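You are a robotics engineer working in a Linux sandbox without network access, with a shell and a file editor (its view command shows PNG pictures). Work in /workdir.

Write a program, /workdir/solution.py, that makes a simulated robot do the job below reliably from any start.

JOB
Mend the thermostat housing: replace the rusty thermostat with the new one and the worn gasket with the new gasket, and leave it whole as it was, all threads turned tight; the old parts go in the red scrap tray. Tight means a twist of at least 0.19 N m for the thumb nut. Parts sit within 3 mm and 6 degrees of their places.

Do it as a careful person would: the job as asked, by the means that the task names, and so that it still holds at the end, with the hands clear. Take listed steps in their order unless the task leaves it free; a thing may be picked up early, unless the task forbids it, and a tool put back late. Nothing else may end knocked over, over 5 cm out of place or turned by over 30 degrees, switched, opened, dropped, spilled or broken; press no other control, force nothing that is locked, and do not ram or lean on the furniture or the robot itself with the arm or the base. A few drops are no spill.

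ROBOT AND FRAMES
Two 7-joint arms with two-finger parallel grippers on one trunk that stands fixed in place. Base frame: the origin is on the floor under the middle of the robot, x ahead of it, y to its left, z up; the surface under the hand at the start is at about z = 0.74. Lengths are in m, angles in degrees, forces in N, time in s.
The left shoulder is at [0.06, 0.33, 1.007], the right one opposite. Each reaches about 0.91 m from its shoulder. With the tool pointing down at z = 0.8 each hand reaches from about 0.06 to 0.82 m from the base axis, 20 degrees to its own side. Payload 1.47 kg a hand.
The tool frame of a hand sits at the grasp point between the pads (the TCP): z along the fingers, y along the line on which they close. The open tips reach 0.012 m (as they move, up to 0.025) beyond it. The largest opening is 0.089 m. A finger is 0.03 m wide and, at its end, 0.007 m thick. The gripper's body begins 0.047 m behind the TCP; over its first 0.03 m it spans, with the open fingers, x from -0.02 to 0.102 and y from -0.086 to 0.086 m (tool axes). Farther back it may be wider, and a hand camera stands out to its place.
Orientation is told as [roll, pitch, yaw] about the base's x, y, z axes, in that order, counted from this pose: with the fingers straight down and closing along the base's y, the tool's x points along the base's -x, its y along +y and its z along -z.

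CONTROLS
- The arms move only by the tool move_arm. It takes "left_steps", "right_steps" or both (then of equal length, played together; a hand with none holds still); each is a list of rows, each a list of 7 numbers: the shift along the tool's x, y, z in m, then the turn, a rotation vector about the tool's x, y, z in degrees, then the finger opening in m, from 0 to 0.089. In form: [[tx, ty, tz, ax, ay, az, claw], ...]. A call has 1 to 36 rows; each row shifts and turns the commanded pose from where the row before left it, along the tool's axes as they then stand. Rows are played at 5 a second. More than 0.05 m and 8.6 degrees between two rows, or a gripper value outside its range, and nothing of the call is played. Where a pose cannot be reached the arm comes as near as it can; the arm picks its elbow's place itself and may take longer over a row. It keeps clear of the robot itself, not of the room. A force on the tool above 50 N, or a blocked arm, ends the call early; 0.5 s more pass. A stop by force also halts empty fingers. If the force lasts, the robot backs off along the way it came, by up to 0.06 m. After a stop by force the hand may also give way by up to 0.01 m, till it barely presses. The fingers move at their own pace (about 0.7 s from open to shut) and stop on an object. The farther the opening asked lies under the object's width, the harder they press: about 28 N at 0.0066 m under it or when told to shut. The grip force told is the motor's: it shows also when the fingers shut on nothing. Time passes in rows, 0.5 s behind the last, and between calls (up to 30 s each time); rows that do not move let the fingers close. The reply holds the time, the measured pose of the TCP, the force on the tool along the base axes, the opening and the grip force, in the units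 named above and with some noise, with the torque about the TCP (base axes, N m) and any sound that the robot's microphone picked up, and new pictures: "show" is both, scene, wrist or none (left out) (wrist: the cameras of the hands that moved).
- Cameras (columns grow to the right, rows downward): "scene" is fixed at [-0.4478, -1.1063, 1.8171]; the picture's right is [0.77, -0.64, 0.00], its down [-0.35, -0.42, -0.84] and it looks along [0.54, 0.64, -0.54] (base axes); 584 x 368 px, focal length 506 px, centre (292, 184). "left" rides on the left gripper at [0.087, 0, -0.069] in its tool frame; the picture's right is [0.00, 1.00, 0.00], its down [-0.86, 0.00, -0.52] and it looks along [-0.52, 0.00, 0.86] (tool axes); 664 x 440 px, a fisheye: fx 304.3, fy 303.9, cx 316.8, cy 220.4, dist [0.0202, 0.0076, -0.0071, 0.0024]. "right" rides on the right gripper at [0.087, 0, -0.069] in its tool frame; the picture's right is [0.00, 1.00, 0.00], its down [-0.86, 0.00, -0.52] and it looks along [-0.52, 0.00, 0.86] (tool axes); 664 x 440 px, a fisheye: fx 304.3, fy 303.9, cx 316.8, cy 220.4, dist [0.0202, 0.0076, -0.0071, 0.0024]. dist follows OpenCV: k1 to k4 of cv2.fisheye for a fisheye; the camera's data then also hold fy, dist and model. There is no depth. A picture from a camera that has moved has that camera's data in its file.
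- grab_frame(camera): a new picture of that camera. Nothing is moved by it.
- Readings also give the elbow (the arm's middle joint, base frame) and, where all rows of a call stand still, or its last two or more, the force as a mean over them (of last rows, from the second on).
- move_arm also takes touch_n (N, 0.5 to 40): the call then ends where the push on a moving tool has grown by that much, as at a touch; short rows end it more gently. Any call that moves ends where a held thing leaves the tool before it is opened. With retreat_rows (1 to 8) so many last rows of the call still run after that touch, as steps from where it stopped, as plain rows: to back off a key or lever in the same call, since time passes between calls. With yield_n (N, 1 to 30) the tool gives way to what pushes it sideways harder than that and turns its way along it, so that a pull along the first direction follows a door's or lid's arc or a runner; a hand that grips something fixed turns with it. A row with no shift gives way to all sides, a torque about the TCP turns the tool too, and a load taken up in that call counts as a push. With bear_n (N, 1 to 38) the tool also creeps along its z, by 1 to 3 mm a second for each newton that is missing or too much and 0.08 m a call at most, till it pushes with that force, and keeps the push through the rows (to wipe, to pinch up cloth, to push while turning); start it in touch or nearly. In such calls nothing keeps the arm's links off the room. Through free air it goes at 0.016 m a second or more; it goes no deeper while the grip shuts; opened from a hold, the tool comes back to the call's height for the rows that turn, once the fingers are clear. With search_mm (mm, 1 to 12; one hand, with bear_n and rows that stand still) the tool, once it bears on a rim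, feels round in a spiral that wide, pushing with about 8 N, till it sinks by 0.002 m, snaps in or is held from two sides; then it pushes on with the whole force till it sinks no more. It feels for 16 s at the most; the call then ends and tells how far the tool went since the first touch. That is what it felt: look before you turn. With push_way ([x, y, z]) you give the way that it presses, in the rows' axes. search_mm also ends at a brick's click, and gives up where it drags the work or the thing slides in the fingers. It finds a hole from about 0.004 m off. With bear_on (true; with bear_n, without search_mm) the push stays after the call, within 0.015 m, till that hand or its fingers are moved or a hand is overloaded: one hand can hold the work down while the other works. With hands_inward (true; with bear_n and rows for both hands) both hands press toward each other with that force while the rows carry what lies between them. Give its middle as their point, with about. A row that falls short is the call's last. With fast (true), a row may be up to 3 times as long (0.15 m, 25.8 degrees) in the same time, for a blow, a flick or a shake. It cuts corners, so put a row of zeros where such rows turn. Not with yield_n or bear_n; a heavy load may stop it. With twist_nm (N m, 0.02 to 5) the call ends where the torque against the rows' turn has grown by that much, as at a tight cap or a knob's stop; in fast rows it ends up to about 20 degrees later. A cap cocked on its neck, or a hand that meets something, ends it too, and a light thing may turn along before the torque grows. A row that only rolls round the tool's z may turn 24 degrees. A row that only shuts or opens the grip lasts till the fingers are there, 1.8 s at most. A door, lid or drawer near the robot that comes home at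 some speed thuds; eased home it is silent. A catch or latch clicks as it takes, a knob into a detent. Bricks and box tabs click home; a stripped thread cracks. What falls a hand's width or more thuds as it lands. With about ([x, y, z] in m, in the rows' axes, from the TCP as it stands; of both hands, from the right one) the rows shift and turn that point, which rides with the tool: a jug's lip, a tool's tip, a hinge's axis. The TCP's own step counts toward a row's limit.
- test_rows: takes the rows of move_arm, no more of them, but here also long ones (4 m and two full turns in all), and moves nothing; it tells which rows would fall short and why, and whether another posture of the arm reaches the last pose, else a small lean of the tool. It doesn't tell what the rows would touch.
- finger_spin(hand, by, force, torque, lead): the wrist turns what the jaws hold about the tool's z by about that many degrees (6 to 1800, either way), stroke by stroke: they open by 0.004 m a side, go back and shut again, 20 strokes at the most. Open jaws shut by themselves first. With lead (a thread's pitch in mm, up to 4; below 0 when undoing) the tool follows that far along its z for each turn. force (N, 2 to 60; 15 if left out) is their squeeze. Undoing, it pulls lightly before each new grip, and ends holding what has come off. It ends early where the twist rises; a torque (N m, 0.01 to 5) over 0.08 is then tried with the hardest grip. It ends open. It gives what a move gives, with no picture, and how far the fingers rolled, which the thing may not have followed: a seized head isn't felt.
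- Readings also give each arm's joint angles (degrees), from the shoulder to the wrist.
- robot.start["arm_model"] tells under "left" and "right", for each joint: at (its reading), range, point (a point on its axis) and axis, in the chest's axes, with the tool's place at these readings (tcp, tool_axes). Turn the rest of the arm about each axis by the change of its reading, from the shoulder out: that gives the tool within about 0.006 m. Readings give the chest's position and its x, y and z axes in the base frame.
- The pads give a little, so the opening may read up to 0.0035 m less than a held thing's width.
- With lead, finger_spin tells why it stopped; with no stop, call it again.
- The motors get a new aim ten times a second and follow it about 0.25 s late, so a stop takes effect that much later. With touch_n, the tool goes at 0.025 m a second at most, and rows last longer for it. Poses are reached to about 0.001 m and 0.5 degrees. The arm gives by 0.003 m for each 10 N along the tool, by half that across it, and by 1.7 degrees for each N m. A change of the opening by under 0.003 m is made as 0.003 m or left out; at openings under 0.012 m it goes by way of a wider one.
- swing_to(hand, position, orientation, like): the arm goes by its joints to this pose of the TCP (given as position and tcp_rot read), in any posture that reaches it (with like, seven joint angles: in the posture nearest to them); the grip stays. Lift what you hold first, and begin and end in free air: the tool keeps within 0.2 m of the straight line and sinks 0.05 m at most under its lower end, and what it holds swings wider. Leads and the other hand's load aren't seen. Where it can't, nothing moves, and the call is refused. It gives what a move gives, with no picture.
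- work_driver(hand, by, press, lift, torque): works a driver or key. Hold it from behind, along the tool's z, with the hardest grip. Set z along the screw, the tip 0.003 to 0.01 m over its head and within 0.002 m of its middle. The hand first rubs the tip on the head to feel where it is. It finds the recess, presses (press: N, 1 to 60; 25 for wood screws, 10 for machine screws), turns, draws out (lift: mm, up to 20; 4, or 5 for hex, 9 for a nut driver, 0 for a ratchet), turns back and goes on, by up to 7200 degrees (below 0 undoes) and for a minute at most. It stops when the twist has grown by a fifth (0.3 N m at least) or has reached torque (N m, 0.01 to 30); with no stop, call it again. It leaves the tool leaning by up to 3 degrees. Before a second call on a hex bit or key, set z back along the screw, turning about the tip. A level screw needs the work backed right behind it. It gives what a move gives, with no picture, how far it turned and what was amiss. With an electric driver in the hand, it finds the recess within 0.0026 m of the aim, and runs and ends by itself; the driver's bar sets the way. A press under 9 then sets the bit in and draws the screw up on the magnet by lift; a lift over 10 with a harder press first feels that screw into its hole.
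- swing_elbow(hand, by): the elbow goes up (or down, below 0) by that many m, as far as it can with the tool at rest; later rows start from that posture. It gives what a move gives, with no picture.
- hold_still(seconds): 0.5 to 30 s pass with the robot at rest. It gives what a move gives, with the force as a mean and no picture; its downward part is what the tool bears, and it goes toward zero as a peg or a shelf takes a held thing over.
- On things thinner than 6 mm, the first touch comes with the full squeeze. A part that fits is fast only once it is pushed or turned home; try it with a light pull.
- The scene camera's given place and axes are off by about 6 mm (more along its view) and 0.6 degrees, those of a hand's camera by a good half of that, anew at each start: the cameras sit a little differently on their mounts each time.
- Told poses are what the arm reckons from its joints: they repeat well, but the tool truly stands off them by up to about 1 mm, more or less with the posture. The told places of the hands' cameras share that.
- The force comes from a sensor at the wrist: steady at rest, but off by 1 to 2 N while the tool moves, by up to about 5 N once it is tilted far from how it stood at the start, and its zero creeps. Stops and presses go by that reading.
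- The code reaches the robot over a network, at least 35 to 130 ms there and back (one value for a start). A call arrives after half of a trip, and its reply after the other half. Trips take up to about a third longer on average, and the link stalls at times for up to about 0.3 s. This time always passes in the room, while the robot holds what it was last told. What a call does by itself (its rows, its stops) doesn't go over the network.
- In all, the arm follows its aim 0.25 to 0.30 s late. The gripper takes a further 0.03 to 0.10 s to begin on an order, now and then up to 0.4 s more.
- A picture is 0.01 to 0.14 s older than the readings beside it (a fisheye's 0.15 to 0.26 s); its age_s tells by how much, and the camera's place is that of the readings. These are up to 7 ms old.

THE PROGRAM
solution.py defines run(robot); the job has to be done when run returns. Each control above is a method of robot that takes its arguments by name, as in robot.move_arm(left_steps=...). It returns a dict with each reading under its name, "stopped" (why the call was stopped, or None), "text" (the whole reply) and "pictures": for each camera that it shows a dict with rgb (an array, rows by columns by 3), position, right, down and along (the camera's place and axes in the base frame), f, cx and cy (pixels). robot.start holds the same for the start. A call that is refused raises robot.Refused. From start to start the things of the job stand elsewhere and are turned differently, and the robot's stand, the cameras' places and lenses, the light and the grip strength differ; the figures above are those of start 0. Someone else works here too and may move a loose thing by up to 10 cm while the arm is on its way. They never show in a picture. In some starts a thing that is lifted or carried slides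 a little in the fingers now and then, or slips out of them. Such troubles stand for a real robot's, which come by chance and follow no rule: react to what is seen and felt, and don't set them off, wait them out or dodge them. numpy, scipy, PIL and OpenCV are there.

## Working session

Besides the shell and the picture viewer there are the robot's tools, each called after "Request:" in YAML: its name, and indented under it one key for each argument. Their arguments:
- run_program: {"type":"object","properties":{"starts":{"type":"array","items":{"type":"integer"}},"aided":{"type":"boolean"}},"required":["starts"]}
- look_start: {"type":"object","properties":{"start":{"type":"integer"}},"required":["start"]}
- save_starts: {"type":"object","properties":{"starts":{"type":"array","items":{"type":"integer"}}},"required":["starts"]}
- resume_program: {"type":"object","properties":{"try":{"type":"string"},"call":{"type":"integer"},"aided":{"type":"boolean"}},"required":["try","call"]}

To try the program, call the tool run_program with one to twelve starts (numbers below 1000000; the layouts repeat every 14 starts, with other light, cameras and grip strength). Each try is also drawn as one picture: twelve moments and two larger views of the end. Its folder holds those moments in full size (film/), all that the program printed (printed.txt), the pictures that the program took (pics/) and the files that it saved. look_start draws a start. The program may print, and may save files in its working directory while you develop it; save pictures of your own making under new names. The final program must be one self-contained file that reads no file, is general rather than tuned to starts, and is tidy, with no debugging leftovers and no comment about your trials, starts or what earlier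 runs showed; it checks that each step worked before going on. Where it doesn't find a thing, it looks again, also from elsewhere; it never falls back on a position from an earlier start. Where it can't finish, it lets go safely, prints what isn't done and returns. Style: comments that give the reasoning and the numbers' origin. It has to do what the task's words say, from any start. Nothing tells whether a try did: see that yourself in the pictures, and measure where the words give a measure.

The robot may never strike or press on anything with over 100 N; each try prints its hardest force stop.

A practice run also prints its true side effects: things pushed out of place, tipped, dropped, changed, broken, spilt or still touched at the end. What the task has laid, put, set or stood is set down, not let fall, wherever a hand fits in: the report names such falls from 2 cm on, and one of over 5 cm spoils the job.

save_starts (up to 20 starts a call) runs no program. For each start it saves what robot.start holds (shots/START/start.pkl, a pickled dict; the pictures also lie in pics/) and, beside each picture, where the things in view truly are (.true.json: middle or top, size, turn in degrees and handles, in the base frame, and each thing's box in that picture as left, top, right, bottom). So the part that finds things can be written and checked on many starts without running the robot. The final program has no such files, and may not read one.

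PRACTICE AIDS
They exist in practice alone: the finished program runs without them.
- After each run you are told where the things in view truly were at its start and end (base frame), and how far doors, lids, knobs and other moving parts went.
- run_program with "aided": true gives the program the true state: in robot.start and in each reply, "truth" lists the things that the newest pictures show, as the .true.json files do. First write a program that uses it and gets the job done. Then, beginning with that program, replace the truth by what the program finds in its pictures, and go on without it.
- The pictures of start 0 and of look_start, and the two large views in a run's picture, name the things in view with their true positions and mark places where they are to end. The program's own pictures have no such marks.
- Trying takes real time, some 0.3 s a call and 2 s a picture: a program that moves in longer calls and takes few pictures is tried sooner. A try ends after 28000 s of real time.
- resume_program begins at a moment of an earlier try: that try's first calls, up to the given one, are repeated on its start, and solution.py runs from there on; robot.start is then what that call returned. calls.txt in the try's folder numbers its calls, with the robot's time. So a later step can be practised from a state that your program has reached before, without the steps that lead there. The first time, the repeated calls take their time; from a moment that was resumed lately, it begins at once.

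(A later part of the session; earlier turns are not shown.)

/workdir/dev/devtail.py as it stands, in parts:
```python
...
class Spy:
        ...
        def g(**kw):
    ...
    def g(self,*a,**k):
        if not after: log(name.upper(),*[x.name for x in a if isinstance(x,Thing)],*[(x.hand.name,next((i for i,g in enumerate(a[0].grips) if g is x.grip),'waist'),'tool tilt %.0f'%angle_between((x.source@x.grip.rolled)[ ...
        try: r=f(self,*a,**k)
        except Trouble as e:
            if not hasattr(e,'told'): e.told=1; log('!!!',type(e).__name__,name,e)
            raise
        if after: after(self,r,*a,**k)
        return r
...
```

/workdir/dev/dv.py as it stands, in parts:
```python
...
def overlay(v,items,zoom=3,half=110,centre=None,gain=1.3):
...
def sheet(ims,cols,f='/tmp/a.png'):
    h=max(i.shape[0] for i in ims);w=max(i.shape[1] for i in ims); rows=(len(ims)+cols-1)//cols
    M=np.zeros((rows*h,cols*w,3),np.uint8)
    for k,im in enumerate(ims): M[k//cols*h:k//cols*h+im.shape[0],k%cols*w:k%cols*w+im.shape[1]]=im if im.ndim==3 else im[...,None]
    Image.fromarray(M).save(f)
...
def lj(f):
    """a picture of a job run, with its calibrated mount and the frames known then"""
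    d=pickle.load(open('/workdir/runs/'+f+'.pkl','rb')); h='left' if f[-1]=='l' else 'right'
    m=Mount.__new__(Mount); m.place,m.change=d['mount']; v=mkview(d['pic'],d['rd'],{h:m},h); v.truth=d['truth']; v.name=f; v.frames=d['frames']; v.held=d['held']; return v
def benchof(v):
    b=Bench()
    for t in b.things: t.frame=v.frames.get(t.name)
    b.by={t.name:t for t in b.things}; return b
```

```bash
cd /workdir/runs/024_start108; awk '/PICK right thumb nut/{f=1} f{print; n++} n>100{exit}' log.txt | sed -E 's/ +/ /g; s/\[ /[/g' | cut -c1-210
```

```text
PICK right thumb nut ('left', 0, 'tool tilt 0', 'goal', array([550., 0., 740.]), 'tilt 0')
 62 139.3 l swing_to -> [549.2 209.8 928.5] rot[0.2 0.8 -150. ] w34.4 F[-0.1 -0.1 -0.1] T0.01 J7 44 
 63 141.4 l swing_to -> [694.9 66.2 915.6] rot[0. 0.1 -104.9] w34.4 F[0.2 -0.4 0.2] T0.00 J7 97 
 64 142.3 l 1r d[0. 0. 0.] a[0. 0. 0.] show=wrist -> [694.9 66.3 915.6] rot[0. 0. -105.] w34.4 F[0.1 -0.4 0.1] m0.1 T0.00 J7 97 
 fit right thumb nut q0.61 l0.53 s0.57 [695. 66.2 833.1] yaw -105.1 tilt 0.0 | truth-est [0. -0.2 0.9] yaw 0 tilt 0
 fit right thumb nut q0.62 l0.53 s0.57 [695. 66.1 832.8] yaw -105.1 tilt 0.0 | truth-est [0. -0.1 1.2] yaw 0 tilt 0
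 65 143.5 l 2r d[0. -0.1 -0. ] a[0. 0. 0.] -> [694.9 66.3 915.6] rot[0. 0. -105.] w34.4 F[0.1 -0.5 0.1] T0.00 J7 97 
 66 146.0 l 9r d[-0. 0. 45.] a[0. 0. 0.] touch_n=5 -> [695.1 66.2 870.7] rot[0. 0. -105.] w34.4 F[-0.2 -0.1 0.4] T0.01 J7 97 
 67 147.7 l 5r d[-0. -0. 10.] a[0. 0. 0.] touch_n=3 -> [694.9 66.5 861.1] rot[0. 0. -105.] w34.4 F[-0.1 -0.2 0.5] T0.01 J7 97 
 68 148.8 l 1r d[0. 0. 0.] a[0. 0. 0.] -> [695.1 66.4 861.2] rot[0. 0. -105.1] w25.6 F[0.5 -0.4 0.5] m0.4 T-0.03 J7 96 
UNSCREW right thumb nut
 69 149.8 l 1r d[0. 0. 0.] a[0. 0. 0.] -> [695.1 66.5 861.2] rot[0. 0. -105.1] w34.4 F[0. -0.2 0.3] m0.4 T0.00 J7 96 
 70 153.5 l 15r d[-0.9 -0.2 -6. ] a[-0.6 1.9 254.5] -> [694.6 65.8 866.9] rot[1.7 -0.9 0.5] w34.4 F[0.2 -0.2 0.4] m0.2 T0.00 J7 -143 
 71 154.6 l 1r d[0. 0. 0.] a[0. 0. 0.] -> [694.6 65. 866.9] rot[1.7 -0.9 0.5] w26.0 F[0.7 -1.9 0.3] m0.3 T0.00 J7 -143 
 72 158.7 l 17r d[0. 0. -4.] a[0. 0. -301.1] -> [694.7 65.2 867.4] rot[1.4 1. -58.3] w26.0 F[4. -2. -4.7] m-4.7 T0.02 J7 141 
 73 159.6 l 1r d[0. 0. 3.] a[0. 0. 0.] -> [694.7 65.2 867.4] rot[1.4 0.9 -58.5] w26.0 F[2.3 -1.1 -1.1] T0.03 J7 141 
 74 160.7 l 1r d[0. 0. 0.] a[0. 0. 0.] -> [694.8 65.7 868. ] rot[1.9 0.8 -58.5] w33.6 F[-0.2 -0.3 0.5] m-0.1 T0.00 J7 141 
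 75 164.8 l 17r d[-0. -0. 1.] a[-0. 0. 299.2] -> [694.3 65.2 867.1] rot[1.4 -1.2 2.4] w33.6 F[0.1 0.1 0.5] m0.3 T0.01 J7 -141 
 76 165.9 l 1r d[0. 0. 0.] a[0. 0. 0.] -> [694.3 65.3 867.4] rot[1.5 -1.2 2.4] w26.0 F[0.1 0. 0.6] m0.5 T0.02 J7 -141 
 77 170.0 l 17r d[0. 0. -4.] a[0. 0. -299.3] -> [694.4 65.6 867.7] rot[1.5 1. -58.1] w26.0 F[3.7 -1.4 -5.1] m-5.0 T-0.02 J7 142 
 78 170.8 l 1r d[0. 0. 3.] a[0. 0. 0.] -> [694.4 65.6 867.7] rot[1.5 1. -58.3] w26.0 F[1.6 -0.4 -1.4] T0.03 J7 141 
 79 171.9 l 1r d[0. 0. 0.] a[0. 0. 0.] -> [694.5 65.4 869. ] rot[1.8 0.6 -58.3] w34.8 F[0. 0. 0.1] m-0.2 T0.01 J7 141 
 80 176.0 l 17r d[-0. -0. 1.] a[-0. 0. 299.3] -> [694.5 65.2 867.5] rot[1.8 -1.1 2.1] w34.8 F[-0.1 -0.2 0.4] m0.5 T0.01 J7 -142 
 81 177.1 l 1r d[0. 0. 0.] a[0. 0. 0.] -> [694.6 65.1 867.5] rot[1.8 -1.1 2.1] w25.6 F[0.3 -1. 0.5] m0.5 T0.00 J7 -142 
 82 181.2 l 17r d[0. 0. -4.] a[0. 0. -299.6] -> [694.7 65.7 868.5] rot[1.4 0.8 -58. ] w25.6 F[3. -1.3 -3.3] m-3.3 T-0.02 J7 142 
 83 182.1 l 1r d[0. 0. 3.] a[0. 0. 0.] -> [694.7 65.7 868.5] rot[1.4 0.8 -58.2] w25.6 F[1.5 -0.7 0.1] T0.03 J7 141 
 84 183.2 l 1r d[0. 0. 0.] a[0. 0. 0.] -> [694.6 65.7 868.5] rot[1.8 1.1 -58.2] w34.4 F[-0.1 -0.2 0.2] m-0.0 T0.01 J7 142 
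 85 187.2 l 17r d[-0. -0. 1.] a[-0. 0. 299.6] -> [694.4 65.5 867.8] rot[1.6 -1.3 2.3] w34.4 F[-0.1 -0.1 0.3] m0.3 T0.01 J7 -141 
 86 188.3 l 1r d[0. 0. 0.] a[0. 0. 0.] -> [694.4 65.3 868. ] rot[1.6 -1.3 2.3] w26.0 F[0.2 -0.7 0.5] m0.5 T0.00 J7 -141 
 87 192.4 l 17r d[0. 0. -4.] a[0. 0. -299.2] -> [694.5 65.5 868.5] rot[1.5 0.9 -58.5] w26.0 F[4.2 -1.4 -3.5] m-3.3 T-0.01 J7 141 
 88 193.3 l 1r d[0. 0. 3.] a[0. 0. 0.] -> [694.5 65.5 868.5] rot[1.5 0.9 -58.5] w26.0 F[2.8 -1. -1. ] T0.03 J7 141 
 89 194.4 l 1r d[0. 0. 0.] a[0. 0. 0.] -> [694.6 65.5 869.5] rot[1.5 0.9 -58.6] w33.6 F[0. 0.1 0.4] m-0.1 T0.00 J7 141 
 90 198.5 l 17r d[-0. -0. 1.] a[-0. 0. 299.1] -> [694.3 65. 867.8] rot[1.6 -1.1 2.5] w33.6 F[-0.1 -0.1 0.4] m0.4 T0.00 J7 -141 
 91 199.6 l 1r d[0. 0. 0.] a[0. 0. 0.] -> [694.3 65.2 868. ] rot[1.6 -1.1 2.5] w26.0 F[-0.3 -0.3 0.4] m0.6 T0.01 J7 -141 
 92 203.7 l 17r d[0. 0. -4.] a[0. 0. -299.2] -> [694.4 65.5 869. ] rot[1.3 0.7 -58.1] w26.0 F[2.7 -0.8 -1. ] m-1.4 T-0.02 J7 141 
 93 205.2 l 6r d[0.3 0.6 -20.2] a[0. 0. 0.] touch_n=15 -> [694.4 65.5 869. ] rot[1.2 0.8 -58. ] w26.0 F[0.2 0.1 0.5] T0.03 J7 142 STOP stopped in row 5 (left hand): the force on the tool changed by as much as w
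!!! Mishap pick it is caught on something
FREE_HAND
SET_DOWN right thumb nut
 94 206.8 l 5r d[0.3 0.5 -25. ] a[0. 0. 0.] touch_n=15 -> [694.3 65.5 869.1] rot[1.5 0.9 -58.5] w26.0 F[-0.1 -0.4 0.4] T0.00 J7 141 STOP stopped in row 4 (left hand): the force on the tool changed by as much as
!!! Mishap set_down the hand is caught on something
SET_DOWN right thumb nut
 95 208.6 l 6r d[0.4 0.7 -25. ] a[0. 0. 0.] touch_n=15 -> [694.3 65.6 869.2] rot[1.3 0.8 -58.5] w26.0 F[0.6 -0.1 0.5] T-0.01 J7 141 STOP stopped in row 4 (left hand): the force on the tool changed by as much as
!!! Mishap set_down the hand is caught on something
SET_DOWN right thumb nut
 96 210.3 l 5r d[0.3 0.6 -25. ] a[0. 0. 0.] touch_n=15 -> [694.3 65.6 869.4] rot[1.3 0.8 -58.5] w26.0 F[0.6 -0.1 0.4] T0.00 J7 141 STOP stopped in row 4 (left hand): the force on the tool changed by as much as 
!!! Mishap set_down the hand is caught on something
 97 211.5 l 22r d[-1.2 -2. 86.1] a[0. 0. 0.] touch_n=4 -> [694.3 65.7 869.4] rot[1.3 0.8 -58.5] w26.0 F[0.1 -0.3 0.6] T0.00 J7 141 STOP stopped in row 3 (left hand): the force on the tool changed by as much as 
 98 212.6 l 1r d[0. 0. 0.] a[0. 0. 0.] -> [694.1 65.6 869.3] rot[2. 0.7 -58.5] w33.6 F[-0.1 -0.3 0.4] m0.3 T0.01 J7 141 
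 99 215.6 l 11r d[0.8 0. -55. ] a[0. 0. 0.] touch_n=8 -> [692.9 64.9 924.5] rot[2. 0.7 -58.5] w33.6 F[-0.5 -0.2 0.3] T0.03 J7 142 
FIND right thumb nut
 100 216.9 l 1r d[0. 0. 0.] a[0. 0. 0.] -> [692.8 64.6 923.9] rot[1.9 0.9 -58.5] w88.8 F[-0.3 -0.3 0.3] m0.4 T0.00 J7 142 
 101 222.4 l swing_to -> [652.1 84. 955. ] rot[-12.1 -0.2 67.6] w88.8 F[0.1 0.3 0.9] T-0.01 J7 -89 
 102 223.3 l 1r d[0. 0. 0.] a[0. 0. 0.] show=wrist -> [652.2 84. 954.9] rot[-12.1 -0.2 67.6] w88.8 F[0. 0.2 0.9] m0.8 T0.00 J7 -89 
 103 227.8 l swing_to -> [652.8 84.1 955. ] rot[12.2 -0.1 -112.7] w88.8 F[-0.2 0.2 0.9] T0.01 J7 89 
 104 228.7 l 1r d[0. 0. 0.] a[0. 0. 0.] show=wrist -> [652.7 84. 955. ] rot[12.2 -0.1 -112.8] w88.8 F[-0.1 0.2 0.8] m0.8 T0.00 J7 89 
 fit right thumb nut q0.84 l0.67 s0.75 [550.5 209.3 755.6] yaw 0.0 tilt 0.0 | truth-est [-0.5 -0.3 0.4] yaw 92 tilt 0
 fit right thumb nut q0.19 l0.23 s0.21 [695. 66.4 833. ] yaw -0.2 tilt 0.0 | truth-est [0. -0.4 6. ] yaw 56 tilt 0
 fit right thumb nut q0.73 l0.44 s0.56 [695.2 66.1 838.2] yaw 6.8 tilt 0.4 | truth-est [-0.2 -0.1 0.8] yaw 56 tilt 0
 105 238.8 l swing_to -> [550.1 209.5 855.5] rot[0. -0.1 76.2] w88.8 F[-0.3 0. 0.6] T0.01 J7 -89 
 106 239.7 l 1r d[0. 0. 0.] a[0. 0. 0.] show=wrist -> [550.3 209.4 855.4] rot[0. -0.1 76.2] w88.8 F[-0.3 0.1 0.6] m0.6 T0.01 J7 -89 
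 107 244.2 l swing_to -> [550.2 209.5 855.1] rot[0.1 -0.1 -104. ] w88.8 F[-0.4 -0.1 0.5] T0.01 J7 89 
 108 245.0 l 1r d[0. 0. 0.] a[0. 0. 0.] show=wrist -> [550.3 209.5 855.1] rot[0.1 -0.1 -104. ] w88.8 F[-0.4 0. 0.5] m0.3 T0.01 J7 89 
 fit right thumb nut q0.84 l0.61 s0.71 [550. 209.5 755.2] yaw 0.0 tilt 0.0 | truth-est [-0. -0.5 0.8] yaw 92 tilt 0
 fit right thumb nut q0.73 l0.56 s0.64 [550.1 209.4 755.2] yaw 13.0 tilt 0.9 | truth-est [-0.1 -0.4 0.8] yaw 92 tilt 0
PICK water outlet ('left', 0, 'tool tilt 0', 'goal', array([500., 80., 740.]), 'tilt 0')
 109 248.7 l 1r d[0. 0. 0.] a[0. 0. 0.] -> [550.2 209.5 855.1] rot[0.1 -0.1 -104. ] w51.6 F[-0.3 -0.2 0.2] m0.3 T0.01 J7 89 
 110 251.0 l swing_to -> [551. 209.4 946. ] rot[0.3 -0.1 -104. ] w51.6 F[-0.5 -0.1 0.3] T0.00 J7 90 
 111 256.7 l swing_to -> [698.1 120. 946.1] rot[0.1 0. 0.2] w51.6 F[-0.5 0.1 -0.1] T0.00 J7 -161 
 112 257.7 l swing_to -> [698.5 119.7 928.5] rot[0.1 0. -0.3] w51.6 F[-0.1 0. 0.7] T0.01 J7 -161 
 113 258.6 l 1r d[0. 0. 0.] a[0. 0. 0.] show=wrist -> [698.3 119.9 928.1] rot[0.1 0. -0.3] w51.6 F[0.1 -0.1 0.3] m0.4 T0.00 J7 -161 
 fit water outlet q0.44 l0.37 s0.40 [698.9 120. 855.9] yaw -1.1 tilt 0.0 | truth-est [1.1 -0. -0.9] yaw 0 tilt 0
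 fit water outlet q0.47 l0.37 s0.41 [698.9 120. 856. ] yaw -1.0 tilt 0.0 | truth-est [1.1 0. -1. ] yaw 0 tilt 0
 114 259.8 l 2r d[0.2 -0.1 -0. ] a[0. -0. 1.] -> [698.3 119.9 928. ] rot[0.1 0. -1. ] w51.6 F[-0.1 -0.1 0.4] T0.01 J7 -162 
 115 260.9 l 2r d[0.3 0.1 0.1] a[0.1 -0. 0. ] -> [697.3 120.3 927.9] rot[0.1 0. -1. ] w51.6 F[-0.1 0.1 0.6] T0.02 J7 -162 
 116 262.0 l 2r d[-0.4 -0.2 0. ] a[0.1 -0. 0. ] -> [698.2 120.2 927.7] rot[0.1 0. -1. ] w51.6 F[0. -0.1 0.6] T0.02 J7 -162 
 117 263.1 l 2r d[0.2 -0.1 -0.1] a[0.1 -0. 0. ] -> [698.2 120.2 927.8] rot[0.1 0. -1. ] w51.6 F[-0.1 0. 0.5] T0.01 J7 -162 
 118 265.6 l 9r d[0.1 0.2 45. ] a[0. 0. 0.] touch_n=5 -> [697.7 119.2 883. ] rot[0.1 0. -1. ] w51.6 F[-0.2 -0.1 0.5] T0.01 J7 -163 
 119 267.2 l 5r d[0. 0. 10.] a[0. 0. 0.] touch_n=3 -> [697.6 119.1 872.6] rot[0.1 0.1 -1. ] w51.6 F[0.1 0. 0.5] T0.01 J7 -162 
 120 268.5 l 1r d[0. 0. 0.] a[0. 0. 0.] -> [697.8 119.6 872.7] rot[-0.3 0.2 -1. ] w34.0 F[0.3 -0.6 0.5] m0.6 T-0.01 J7 -163 
 121 270.3 l 10r d[-0.1 -0.1 -38.2] a[0. 0. 0.] touch_n=15 -> [697.4 119.8 878.6] rot[-0.2 0.1 -1.2] w34.0 F[-1. -0.3 -2.4] T-0.02 J7 -163 STOP stopped in row 6 (left hand): the force on the tool changed by as 
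!!! Mishap pick it is caught on something
FREE_HAND
SET_DOWN water outlet
 122 272.1 l 5r d[0. -0.1 -20. ] a[0. 0. 0.] touch_n=15 -> [697.4 118.9 879.3] rot[0.1 0.2 -1.3] w34.0 F[-1. -0.9 -3.5] T-0.02 J7 -163 STOP stopped in row 5 (left hand): the force on the tool changed by as much
!!! Mishap set_down the hand is caught on something
SET_DOWN water outlet
 123 273.7 l 4r d[0.1 0. -20. ] a[0. 0. 0.] touch_n=15 -> [697.2 119. 879.4] rot[0. 0.1 -1.4] w34.0 F[-0.7 -0.9 -2.9] T-0.01 J7 -163 STOP stopped in row 4 (left hand): the force on the tool changed by as much a
!!! Mishap set_down the hand is caught on something
SET_DOWN water outlet
 124 275.4 l 5r d[0. 0. -20.] a[0. 0. 0.] touch_n=15 -> [697.4 119.1 879.6] rot[0.1 0. -1.3] w34.0 F[-1.2 -1.1 -2.3] T-0.05 J7 -162 STOP stopped in row 5 (left hand): the force on the tool changed by as much as
!!! Mishap set_down the hand is caught on something
 125 276.9 l 19r d[0. -0.1 75. ] a[0. 0. 0.] touch_n=4 -> [698.6 120.2 872.8] rot[-0.7 0. -1.3] w34.0 F[-0.6 0.1 -0.1] T0.04 J7 -163 STOP stopped in row 4 (left hand): the force on the tool changed by as much a
 126 278.0 l 1r d[0. 0. 0.] a[0. 0. 0.] -> [697.7 119.8 873.4] rot[-0.2 -0.2 -1.3] w51.2 F[-0.1 0. 0.4] m0.4 T0.01 J7 -162 
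 127 280.9 l 11r d[0. -0. -55.] a[0. 0. 0.] touch_n=8 -> [697.6 120.2 927.7] rot[-0.2 -0.2 -1.3] w51.6 F[-0.2 -0.3 0.2] T0.01 J7 -162 
FIND water outlet
 128 282.2 l 1r d[0. 0. 0.] a[0. 0. 0.] -> [697.6 120.2 927.7] rot[-0.2 -0.2 -1.3] w88.8 F[-0.4 -0.2 0.3] m0.3 T0.01 J7 -162 
 129 284.6 l swing_to -> [695.6 119.5 960.2] rot[-0.2 0. 71.6] w88.8 F[-0.4 0. 0.6] T0.01 J7 -90 
 130 285.5 l 1r d[0. 0. 0.] a[0. 0. 0.] show=wrist -> [695.6 119.6 959.8] rot[-0.2 0. 71.5] w88.8 F[-0.2 -0.1 0.5] m0.5 T0.01 J7 -90 
 131 290.0 l swing_to -> [695.5 119.8 960.2] rot[0. -0.1 -108.3] w88.8 F[-0.4 -0.1 0.5] T0.01 J7 90 
 132 290.9 l 1r d[0. 0. 0.] a[0. 0. 0.] show=wrist -> [695.4 119.7 960.1] rot[0. -0.1 -108.3] w88.8 F[-0.3 -0.2 0.4] m0.4 T0.01 J7 90 
```

```bash
cd /workdir/runs; for s in 200 202 205 207 210 211; do echo "== $s"; grep -B4 -A1 "!!! .*slipped" 024_start$s/log.txt | sed -E 's/ +/ /g; s/\[ /[/g' | cut -c1-200; grep -A14 "^FIND" 024_start$s/log.txt | grep -E "fit|PICK|STAND" | sed -E 's/ +/ /g; s/\[ /[/g' | cut -c1-160; done
```

```text
== 200
 146 292.1 l 9r d[-0.4 0. 45. ] a[0. 0. 0.] touch_n=5 -> [543.4 168.7 841.7] rot[-0.2 0.4 179.7] w30.4 F[0.1 0. 0.1] T0.00 J7 18 
 147 293.7 l 5r d[-0.1 -0. 10. ] a[0. 0. 0.] touch_n=3 -> [543.5 168.4 831.7] rot[-0.2 0.4 179.7] w30.4 F[0. 0.2 0. ] T-0.01 J7 18 
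 148 294.7 l 1r d[0. 0. 0.] a[0. 0. 0.] -> [543.6 168.4 831.8] rot[-0.2 0.4 179.8] w18.0 F[-0.1 0.1 0.1] m0.2 T0.00 J7 19 
 149 297.2 l 11r d[0.3 -0. -40.5] a[0. 0. 0.] touch_n=15 -> [543.4 168.8 870.4] rot[-0.2 0.5 179.7] w6.7 F[0. -0.2 -0.1] T-0.01 J7 18 STOP stopped in row 11 (left hand): the held thing left the tool; 
!!! Mishap pick it slipped out of the fingers
FREE_HAND
 fit worn gasket q0.20 l0.31 s0.25 [576.6 -14.3 751.8] yaw 143.7 tilt 32.0 | truth-est [17.4 184.3 58.2] yaw 0 tilt 0
 fit worn gasket q0.60 l0.46 s0.52 [594.4 168.5 811.4] yaw 0.1 tilt 0.0 | truth-est [-0.4 1.5 -1.4] yaw 0 tilt 0
 fit worn gasket q0.62 l0.47 s0.54 [594.4 168.5 811.9] yaw 0.1 tilt 0.4 | truth-est [-0.4 1.5 -1.9] yaw 0 tilt 0
 fit worn gasket q0.14 l0.09 s0.11 [569.2 159.9 748.2] yaw 36.1 tilt 15.2 | truth-est [24.8 10.1 61.8] yaw 0 tilt 0
 fit worn gasket q0.58 l0.46 s0.51 [594.3 168.6 811.4] yaw 0.1 tilt 0.0 | truth-est [-0.3 1.4 -1.4] yaw 0 tilt 0
 fit worn gasket q0.65 l0.47 s0.55 [544.2 440.7 752.8] yaw 39.8 tilt 1.3 | truth-est [-0.2 1.3 -2.8] yaw 40 tilt 0
 fit worn gasket q0.66 l0.49 s0.57 [544.3 440.8 745.5] yaw -140.1 tilt 178.8 | truth-est [-0.3 1.2 4.5] yaw 40 tilt 0
 fit worn gasket q0.64 l0.53 s0.58 [544.1 440.6 753. ] yaw 39.8 tilt 0.9 | truth-est [-0.1 1.4 -3. ] yaw 40 tilt 0
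 fit worn gasket q0.67 l0.57 s0.61 [544. 440.8 752.3] yaw 39.8 tilt 0.7 | truth-est [-0. 1.2 -2.3] yaw 40 tilt 0
PICK rusty thermostat ('left', 0, 'tool tilt 0', 'goal', array([584., 346., 744.]), 'tilt 0')
== 202
 187 367.5 l 9r d[0. -0.1 45. ] a[0. 0. 0.] touch_n=5 -> [466. 53.5 810.1] rot[0.1 -0.2 147.4] w28.4 F[0. 0. -0.1] T0.02 J7 2 
 188 369.2 l 5r d[0. -0. 10.] a[0. 0. 0.] touch_n=3 -> [466.2 53.4 799.9] rot[0.1 -0.2 147.4] w28.4 F[-0.1 0. 0. ] T0.01 J7 2 
 189 370.2 l 1r d[0. 0. 0.] a[0. 0. 0.] -> [466.2 53.4 800. ] rot[0.1 -0.2 147.4] w11.9 F[0. -0.2 0.2] m0.1 T0.01 J7 2 
 190 372.7 l 14r d[-0. 0.1 -55. ] a[0. 0. 0.] touch_n=15 -> [465.9 53.5 838.8] rot[0.1 -0.1 147.4] w2.9 F[-0.1 -0.2 -0.1] T0.01 J7 2 STOP stopped in row 10 (left hand): the held thing left the tool; t
!!! Mishap pick it slipped out of the fingers
FREE_HAND
 fit new thermostat q0.33 l0.32 s0.33 [501.8 84.3 763.2] yaw 46.5 tilt 0.0 | truth-est [-8.8 -6.3 -2.2] yaw 229 tilt 59
 fit new thermostat q0.66 l0.67 s0.66 [492.9 77.8 760.2] yaw 68.9 tilt 59.2 | truth-est [0.1 0.2 0.8] yaw 229 tilt 59
 fit new thermostat q0.30 l0.29 s0.29 [490.9 72.6 762.9] yaw 42.0 tilt 0.0 | truth-est [2.1 5.4 -1.9] yaw 229 tilt 59
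 fit new thermostat q0.62 l0.68 s0.65 [492.4 78.4 761.3] yaw 74.7 tilt 58.7 | truth-est [0.6 -0.4 -0.3] yaw 229 tilt 59
STAND_UP new thermostat
== 205
 233 474.7 r 9r d[0.2 0.2 45. ] a[0. 0. 0.] touch_n=5 -> [414.1 -29.3 814.2] rot[-0.2 -0.3 0.3] w52.4 F[0.6 -0.2 -1.1] T0.01 J7 -140 
 234 476.4 r 5r d[0. 0. 10.] a[0. 0. 0.] touch_n=3 -> [414.1 -29.4 804.9] rot[-0.2 -0.3 0.3] w52.4 F[0.7 -0.5 -1.2] T0.02 J7 -140 
 235 477.5 r 1r d[0. 0. 0.] a[0. 0. 0.] -> [413.9 -29.5 804.9] rot[-0.2 -0.3 0.3] w34.0 F[-0.6 -0.5 0.1] m-0.9 T0.06 J7 -140 
 236 480.4 r 14r d[-0.2 -0.2 -55. ] a[0. 0. 0.] touch_n=15 -> [414.3 -29.2 851.3] rot[-0.2 -0.4 0.4] w24.4 F[0.2 -0.4 -1.3] T0.01 J7 -140 STOP stopped in row 12 (right hand): the held thing left the t
!!! Mishap pick it slipped out of the fingers
FREE_HAND
 fit water outlet q0.60 l0.77 s0.68 [417.2 -31.4 787.2] yaw 0.6 tilt 0.0 | truth-est [0.8 0.4 -0.2] yaw 0 tilt 0
 fit water outlet q0.60 l0.77 s0.68 [417.2 -31.2 786.6] yaw 0.6 tilt 0.2 | truth-est [0.8 0.2 0.4] yaw 0 tilt 0
 fit water outlet q0.60 l0.80 s0.69 [417.3 -31.5 787.2] yaw 0.6 tilt 0.0 | truth-est [0.7 0.5 -0.2] yaw 0 tilt 0
 fit water outlet q0.63 l0.79 s0.71 [417.8 -31.2 786.5] yaw 0.6 tilt 0.8 | truth-est [0.2 0.2 0.5] yaw 0 tilt 0
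PICK water outlet ('right', 0, 'tool tilt 0', 'goal', array([594., -29., 807.]), 'tilt 0')
== 207
 181 352.0 l 9r d[0.2 0.1 45. ] a[0. 0. 0.] touch_n=5 -> [425.9 -100.3 809.1] rot[-0.4 -0.3 108.4] w28.3 F[-0.2 0. 0.1] T0.01 J7 -21 
 182 353.6 l 5r d[0. 0. 10.] a[0. 0. 0.] touch_n=3 -> [425.8 -100.4 799.4] rot[-0.4 -0.2 108.4] w28.3 F[-0.5 -0.1 0.6] T0.01 J7 -21 
 183 354.5 l 1r d[0. 0. 0.] a[0. 0. 0.] -> [425.8 -100.4 799.4] rot[-0.4 -0.2 108.3] w12.0 F[0.1 0.2 0.4] m0.4 T0.00 J7 -21 
 184 358.1 l 14r d[-0.2 -0.1 -55. ] a[0. 0. 0.] touch_n=15 -> [425.6 -100.6 854.1] rot[-0.4 -0.2 108.3] w2.4 F[-0.2 0.2 0.2] T0.01 J7 -21 STOP stopped in row 14 (left hand): the held thing left the to
!!! Mishap pick it slipped out of the fingers
FREE_HAND
 fit new thermostat q0.74 l0.63 s0.68 [425.6 -99.6 762.9] yaw -158.3 tilt 0.0 | truth-est [0.4 -0.4 0.1] yaw 18 tilt 0
 fit new thermostat q0.75 l0.61 s0.68 [425.8 -99.6 762.7] yaw 21.8 tilt 1.1 | truth-est [0.2 -0.4 0.3] yaw 18 tilt 0
 fit new thermostat q0.72 l0.67 s0.70 [425.8 -99.7 763.2] yaw -159.9 tilt 0.0 | truth-est [0.2 -0.3 -0.2] yaw 18 tilt 0
 fit new thermostat q0.73 l0.66 s0.70 [425.8 -99.7 763.4] yaw 20.2 tilt 0.5 | truth-est [0.2 -0.3 -0.4] yaw 18 tilt 0
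 fit new gasket q0.91 l0.94 s0.93 [555.8 -388.3 756.2] yaw 123.4 tilt 12.7 | truth-est [1.2 0.3 -0.2] yaw 125 tilt 12
 fit new gasket q0.91 l0.93 s0.92 [555.8 -388.3 756.2] yaw 123.4 tilt 12.7 | truth-est [1.2 0.3 -0.2] yaw 125 tilt 12
 fit new gasket q0.83 l0.94 s0.88 [556. -388.6 756.2] yaw 123.4 tilt 12.6 | truth-est [1. 0.6 -0.2] yaw 125 tilt 12
 fit new gasket q0.83 l0.94 s0.89 [556. -388.6 756.2] yaw 123.4 tilt 12.6 | truth-est [1. 0.6 -0.2] yaw 125 tilt 12
PICK new gasket ('right', 0, 'tool tilt 13', 'goal', array([595., 20., 804.]), 'tilt 0')
== 210
 131 269.0 l 1r d[0. 0. 0.] a[0. 0. 0.] -> [648.2 120.5 872.1] rot[0.1 -0.2 0.1] w33.9 F[0.5 -0.3 0.2] m0.2 T-0.03 J7 -160 
 132 271.6 l 10r d[-0. 0.1 -38.6] a[0. 0. 0.] touch_n=15 -> [648.1 120.1 911.4] rot[0. -0.2 0.1] w33.9 F[0.2 0.3 -2.4] T-0.01 J7 -160 
SET_DOWN water outlet
 133 273.6 l swing_to -> [485.7 120.6 891.6] rot[-0.1 -0.2 14.7] w23.7 F[-0.3 0. 0. ] T-0.01 J7 -139 STOP stopped (left hand): the held thing left the tool; the commanded pose is now the measured 
!!! Mishap set_down it slipped out of the fingers
FREE_HAND
 fit water outlet q0.34 l0.23 s0.28 [623.7 181.9 787.9] yaw -24.8 tilt 0.0 | truth-est [-264.7 -123.9 -24.9] yaw 25 tilt 114
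 fit water outlet q0.70 l0.47 s0.57 [358.4 58.7 762.1] yaw -124.8 tilt 113.9 | truth-est [0.6 -0.7 0.9] yaw 25 tilt 114
 fit water outlet q0.14 l0.19 s0.16 [394.1 66.5 788. ] yaw 28.6 tilt 0.0 | truth-est [-35.1 -8.5 -25. ] yaw 25 tilt 114
 fit water outlet q0.69 l0.75 s0.72 [358.3 58.4 762.1] yaw -125.0 tilt 114.0 | truth-est [0.7 -0.4 0.9] yaw 25 tilt 114
STAND_UP water outlet
== 211
 134 276.0 l 10r d[0.1 0.1 -37.8] a[0. 0. 0.] touch_n=15 -> [597.9 -29.5 910.8] rot[0.1 0.5 -0.3] w33.9 F[0. 0.2 -2.8] T-0.01 J7 -146 
SET_DOWN water outlet
 135 278.0 l swing_to -> [412.6 -29.8 889.8] rot[-0.1 0.1 0.3] w33.9 F[-0.2 -0.1 -2.3] T0.00 J7 -134 
 136 279.4 l swing_to -> [413. -29.9 859.8] rot[-0.1 0.1 0.3] w23.7 F[0. -0.2 0.1] T-0.01 J7 -134 STOP stopped (left hand): the held thing left the tool; the commanded pose is now the measured 
!!! Mishap set_down it slipped out of the fingers
FREE_HAND
 fit water outlet q0.63 l0.79 s0.70 [385.8 -28.1 787.6] yaw -7.6 tilt 0.0 | truth-est [1.2 -0.9 -0.6] yaw -8 tilt 0
 fit water outlet q0.67 l0.73 s0.70 [386.2 -28.5 787.1] yaw -7.7 tilt 0.7 | truth-est [0.8 -0.5 -0.1] yaw -8 tilt 0
 fit water outlet q0.60 l0.82 s0.70 [385.6 -28.5 787.5] yaw -7.6 tilt 0.0 | truth-est [1.4 -0.5 -0.5] yaw -8 tilt 0
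 fit water outlet q0.60 l0.81 s0.70 [385.2 -28.7 787.4] yaw -7.6 tilt 0.6 | truth-est [1.8 -0.3 -0.4] yaw -8 tilt 0
PICK worn gasket ('left', 0, 'tool tilt 0', 'goal', array([577., 244., 744.]), 'tilt 0')
```

```bash
cd /workdir/runs; grep -B14 -A3 "!!! .*not where" 024_start200/log.txt | sed -E 's/ +/ /g; s/\[ /[/g' | cut -c1-200; echo; grep -B14 -A26 "!!! .*in the way" 024_start207/log.txt | sed -E 's/ +/ /g; s/\[ /[/g' | cut -c1-200
```

```text
 fit worn gasket q0.68 l0.67 s0.68 [544. 441.3 803.5] yaw 39.8 tilt 0.7 | truth-est [-1. 0.7 -1.5] yaw 40 tilt 1
 fit worn gasket q0.68 l0.67 s0.68 [544.1 441.2 803.5] yaw 39.7 tilt 0.9 | truth-est [-1.1 0.8 -1.5] yaw 40 tilt 1
 held [52. -0.1 26.9] [0. -0.5 -0.3] nominal [51.5 -0. 26. ]
 fit scrap tray q0.69 l0.88 s0.78 [562.2 419.1 751.5] yaw 129.5 tilt 0.0 | truth-est [-0.2 0.9 0.5] yaw 40 tilt 0
 fit scrap tray q0.70 l0.88 s0.79 [562.2 419.1 751.5] yaw 129.5 tilt 0.0 | truth-est [-0.2 0.9 0.5] yaw 40 tilt 0
 175 355.2 l 1r d[-0.3 0.2 -0.1] a[-0. 0.5 0.3] -> [504.2 407.3 825.8] rot[0.1 0.3 -140.5] w18.0 F[-0.3 -0.1 -0.3] T0.00 J7 29 
 176 357.9 l 10r d[-0.4 -0. 47. ] a[0. 0. 0.] touch_n=5 -> [504.1 407.4 778. ] rot[0.2 0.7 -140.5] w18.0 F[-0.2 0.2 -0.1] T0.00 J7 29 
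 177 359.8 l 10r d[-0.1 -0. 14. ] a[0. 0. 0.] touch_n=2.5 -> [504.2 407.6 771.9] rot[0.1 0.6 -140.6] w18.0 F[-0.1 0.2 0.3] T-0.01 J7 29 STOP stopped in row 7 (left hand): the force on the tool changed
 178 360.8 l 1r d[0. 0. 0.] a[0. 0. 0.] -> [504.1 407.6 771.7] rot[0.1 0.6 -140.5] w30.0 F[-0.2 0.1 0.2] m0.2 T-0.02 J7 29 
 179 363.6 l 11r d[0.6 0. -55. ] a[0. 0. 0.] touch_n=8 -> [505. 408.4 826.8] rot[0.1 0.7 -140.5] w30.0 F[-0.2 0. -0.4] T-0.01 J7 29 
 180 364.4 l 1r d[0. 0. 0.] a[0. 0. 0.] show=wrist -> [504.9 408.3 826.4] rot[0.1 0.7 -140.5] w30.0 F[-0.1 0.2 -0.3] m-0.3 T0.00 J7 29 
 fit worn gasket q0.58 l0.33 s0.44 [544.1 441.2 751.6] yaw 39.4 tilt 0.4 | truth-est [-0.1 0.8 -1.6] yaw 40 tilt 0
 fit worn gasket q0.58 l0.33 s0.44 [544.1 441.2 751.6] yaw 39.4 tilt 0.5 | truth-est [-0.1 0.8 -1.6] yaw 40 tilt 0
 fit worn gasket q0.18 l0.22 s0.20 [495.9 441.1 750.8] yaw 153.7 tilt 15.1 | truth-est [48.1 0.9 -0.8] yaw 40 tilt 0
!!! Mishap set_down the worn gasket is not where it was
FREE_HAND
FIND worn gasket
 181 366.5 l 1r d[0. 0. 0.] a[0. 0. 0.] -> [504.9 408.4 826.4] rot[0.1 0.7 -140.5] w88.8 F[0.1 0.2 -0.5] m-0.3 T-0.01 J7 29 

 fit new thermostat q0.79 l0.55 s0.66 [594.4 20.9 797.3] yaw -179.9 tilt 0.0 | truth-est [0.6 0.1 0.7] yaw 0 tilt 0
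 fit new thermostat q0.80 l0.56 s0.67 [594.4 20.7 797.1] yaw 179.8 tilt 0.0 | truth-est [0.6 0.3 0.9] yaw 0 tilt 0
PICK new gasket ('right', 0, 'tool tilt 9', 'goal', array([595., 20., 804.]), 'tilt 0')
 223 453.1 r 1r d[0. 0. 0.] a[0. 0. 0.] -> [594.3 20.1 889.7] rot[0.1 0.5 -90.4] w28.1 F[0.1 0.3 0.2] m0.1 T0.01 J7 -56 
 224 456.0 r swing_to -> [516.2 -354.5 827.4] rot[-7.9 4.5 123.3] w28.1 F[-0.3 0.2 0.1] T0.02 J7 51 
 225 456.8 r 1r d[0. 0. 0.] a[0. 0. 0.] show=wrist -> [516.2 -354.2 827.4] rot[-7.8 4.5 123.4] w28.1 F[-0.3 0.1 0.2] m0.2 T0.02 J7 51 
 fit new gasket q0.84 l0.93 s0.88 [555.3 -389.6 756.4] yaw -57.3 tilt 11.8 | truth-est [0.7 0.6 0.6] yaw 124 tilt 12
 fit new gasket q0.87 l0.93 s0.90 [555.3 -389.6 756.6] yaw -57.4 tilt 12.1 | truth-est [0.7 0.6 0.4] yaw 124 tilt 12
 226 458.0 r 2r d[-2.6 -2.7 2. ] a[0.5 3.8 0.1] -> [516.9 -350.5 825.8] rot[-8.3 8.1 122.5] w28.1 F[-0.4 0.1 0.1] T0.01 J7 58 
 227 459.0 r 2r d[-0. -0.2 0.3] a[0.1 0.2 -0.1] -> [517.6 -350.3 825.3] rot[-8.7 8.5 122.5] w28.1 F[-0.5 0. 0.1] T0.01 J7 59 
 228 460.0 r 2r d[-0.1 0.2 -0.2] a[-0.2 -0.1 -0.1] -> [516.7 -349.8 825.7] rot[-8. 8.4 123.2] w28.1 F[-0.7 -0.1 -0.1] T0.03 J7 59 
 229 461.0 r 2r d[0.4 -0.1 0.2] a[0.2 0. 0.4] -> [518.1 -350.2 825.2] rot[-8.3 8.1 122.6] w28.1 F[-0.4 0. 0. ] T0.01 J7 58 
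 230 463.4 r 9r d[-6.6 0. 44.5] a[0. 0. 0.] touch_n=5 -> [523. -346.9 781.4] rot[-8.3 8.1 122.6] w28.1 F[-0.6 0.2 0.2] T0.01 J7 60 
 231 464.6 r 5r d[-1.5 0. 9.9] a[0. 0. 0.] touch_n=3 -> [523.2 -347. 778.8] rot[-8.5 8.1 122.6] w31.2 F[-0.5 0. 0.1] T0.01 J7 59 STOP stopped in row 4 (right hand): the force on the tool changed by as
!!! Mishap pick something is in the way of the fingers
FREE_HAND
 232 467.4 r 11r d[7.8 0. -54.4] a[0. 0. 0.] touch_n=8 -> [516.3 -351.1 832.9] rot[-8.5 8.2 122.6] w31.2 F[-0.6 0. 0.1] T0.02 J7 58 
FIND new gasket
 233 468.8 r 1r d[0. 0. 0.] a[0. 0. 0.] -> [516.3 -351.1 832.7] rot[-8.5 8.1 122.6] w88.8 F[-0.4 0. 0. ] m-0.0 T0.02 J7 58 
 234 470.4 r swing_to -> [556.2 -390.2 959.9] rot[-0.1 -0.2 83.2] w88.8 F[-0.1 0.4 0.1] T0.01 J7 89 
 235 471.2 r 1r d[0. 0. 0.] a[0. 0. 0.] show=wrist -> [556.2 -390.1 959.7] rot[-0.1 -0.2 83.3] w88.8 F[0. 0.4 0.1] m0.1 T0.01 J7 89 
 236 475.6 r swing_to -> [556.2 -390. 959.7] rot[0.2 -0.2 -97. ] w88.8 F[0. 0.3 0.3] T0.01 J7 -90 
 237 476.4 r 1r d[0. 0. 0.] a[0. 0. 0.] show=wrist -> [556.2 -389.9 959.7] rot[0.2 -0.2 -97. ] w88.8 F[0.1 0.2 0.3] m0.3 T0.01 J7 -90 
 fit new gasket q0.91 l0.94 s0.93 [555.8 -388.3 756.2] yaw 123.4 tilt 12.7 | truth-est [1.2 0.3 -0.2] yaw 125 tilt 12
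 fit new gasket q0.91 l0.93 s0.92 [555.8 -388.3 756.2] yaw 123.4 tilt 12.7 | truth-est [1.2 0.3 -0.2] yaw 125 tilt 12
 238 487.4 r swing_to -> [555.8 -388.5 904.9] rot[0. -0.2 83.4] w88.8 F[0.1 0.4 0.2] T0.02 J7 89 
 239 488.2 r 1r d[0. 0. 0.] a[0. 0. 0.] show=wrist -> [555.9 -388.6 904.9] rot[0. -0.2 83.4] w88.8 F[0.1 0.5 0.2] m0.1 T0.02 J7 89 
 240 492.6 r swing_to -> [555.6 -388.5 904.8] rot[0.1 -0.1 -96.9] w88.8 F[0.1 0.2 0.2] T0.01 J7 -89 
 241 493.4 r 1r d[0. 0. 0.] a[0. 0. 0.] show=wrist -> [555.5 -388.4 904.8] rot[0.1 -0.1 -96.9] w88.8 F[0. 0.3 0.3] m0.3 T0.00 J7 -89 
 fit new gasket q0.83 l0.94 s0.88 [556. -388.6 756.2] yaw 123.4 tilt 12.6 | truth-est [1. 0.6 -0.2] yaw 125 tilt 12
 fit new gasket q0.83 l0.94 s0.89 [556. -388.6 756.2] yaw 123.4 tilt 12.6 | truth-est [1. 0.6 -0.2] yaw 125 tilt 12
PICK new gasket ('right', 0, 'tool tilt 13', 'goal', array([595., 20., 804.]), 'tilt 0')
 242 500.8 r 1r d[0. 0. 0.] a[0. 0. 0.] -> [555.5 -388.4 904.7] rot[0.1 -0.1 -96.9] w29.5 F[0.1 0.3 0.4] m0.3 T0.00 J7 -89 
 243 502.5 r swing_to -> [573. -433.9 839.5] rot[8.2 -9.6 -56.5] w29.5 F[-0.5 0.1 0. ] T0.01 J7 -133 
 244 503.3 r 1r d[0. 0. 0.] a[0. 0. 0.] show=wrist -> [572.8 -433.8 839.4] rot[8.2 -9.6 -56.6] w29.5 F[-0.5 0.1 0.1] m0.1 T0.02 J7 -133 
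 fit new gasket q0.87 l0.96 s0.92 [556.5 -388.5 756.3] yaw 123.6 tilt 12.2 | truth-est [0.5 0.5 -0.3] yaw 125 tilt 12
 fit new gasket q0.87 l0.97 s0.92 [556.5 -388.5 756.4] yaw 123.6 tilt 12.1 | truth-est [0.5 0.5 -0.4] yaw 125 tilt 12
 245 504.5 r 2r d[-0.3 1. 0.2] a[0.3 0.3 -0.2] -> [574.1 -434. 839.5] rot[7.9 -9.2 -56.5] w29.5 F[-0.4 -0.1 0.1] T0.02 J7 -133 
 246 506.9 r 9r d[7.3 -0. 44.4] a[0. 0. 0.] touch_n=5 -> [579.1 -430.3 794.6] rot[7.9 -9.2 -56.5] w29.5 F[-0.7 -0.1 0.2] T0.02 J7 -132 
 247 508.4 r 5r d[1.6 0. 9.9] a[0. 0. 0.] touch_n=3 -> [580.8 -429.6 784.7] rot[7.9 -9.2 -56.5] w29.5 F[-0.6 0. -0.2] T0.02 J7 -131 
 248 509.4 r 1r d[0. 0. 0.] a[0. 0. 0.] -> [580.8 -429.7 784.7] rot[7.9 -9.2 -56.5] w18.0 F[-0.5 0. -0.2] m-0.1 T0.01 J7 -131 
```

```bash
cd /workdir/dev; cat > t33.py <<'E'
from dv import *
ims=[]
for n in ['024_start207/225r','024_start207/239r','024_start200/180l']:
    v=lj(n); b=benchof(v); g=b.new_gasket if '207' in n else b.old_gasket
    ims.append(overlay(v,[(g.shape,g.frame)],zoom=2,half=150))
sheet(ims,3)
E
python3 t33.py
```

```text
Traceback (most recent call last):
  File "/workdir/dev/t33.py", line 5, in <module>
    ims.append(overlay(v,[(g.shape,g.frame)],zoom=2,half=150))
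               ~~~~~~~^^^^^^^^^^^^^^^^^^^^^^^^^^^^^^^^^^^^^^^
  File "/workdir/dev/dv.py", line 23, in overlay
    if centre is None: centre=v.project(carry_points(items[0][1],items[0][0].middle))
                                        ~~~~~~~~~~~~^^^^^^^^^^^^^^^^^^^^^^^^^^^^^^^^
  File "/workdir/dev/lib.py", line 53, in carry_points
    return points @ frame[:3, :3].T + frame[:3, 3]
                    ~~~~~^^^^^^^^
TypeError: 'NoneType' object is not subscriptable
```

```bash
cd /workdir/dev; sed -i "s#'024_start207/239r'#'024_start207/244r'#" t33.py; python3 t33.py
```

```text
(no output)
```

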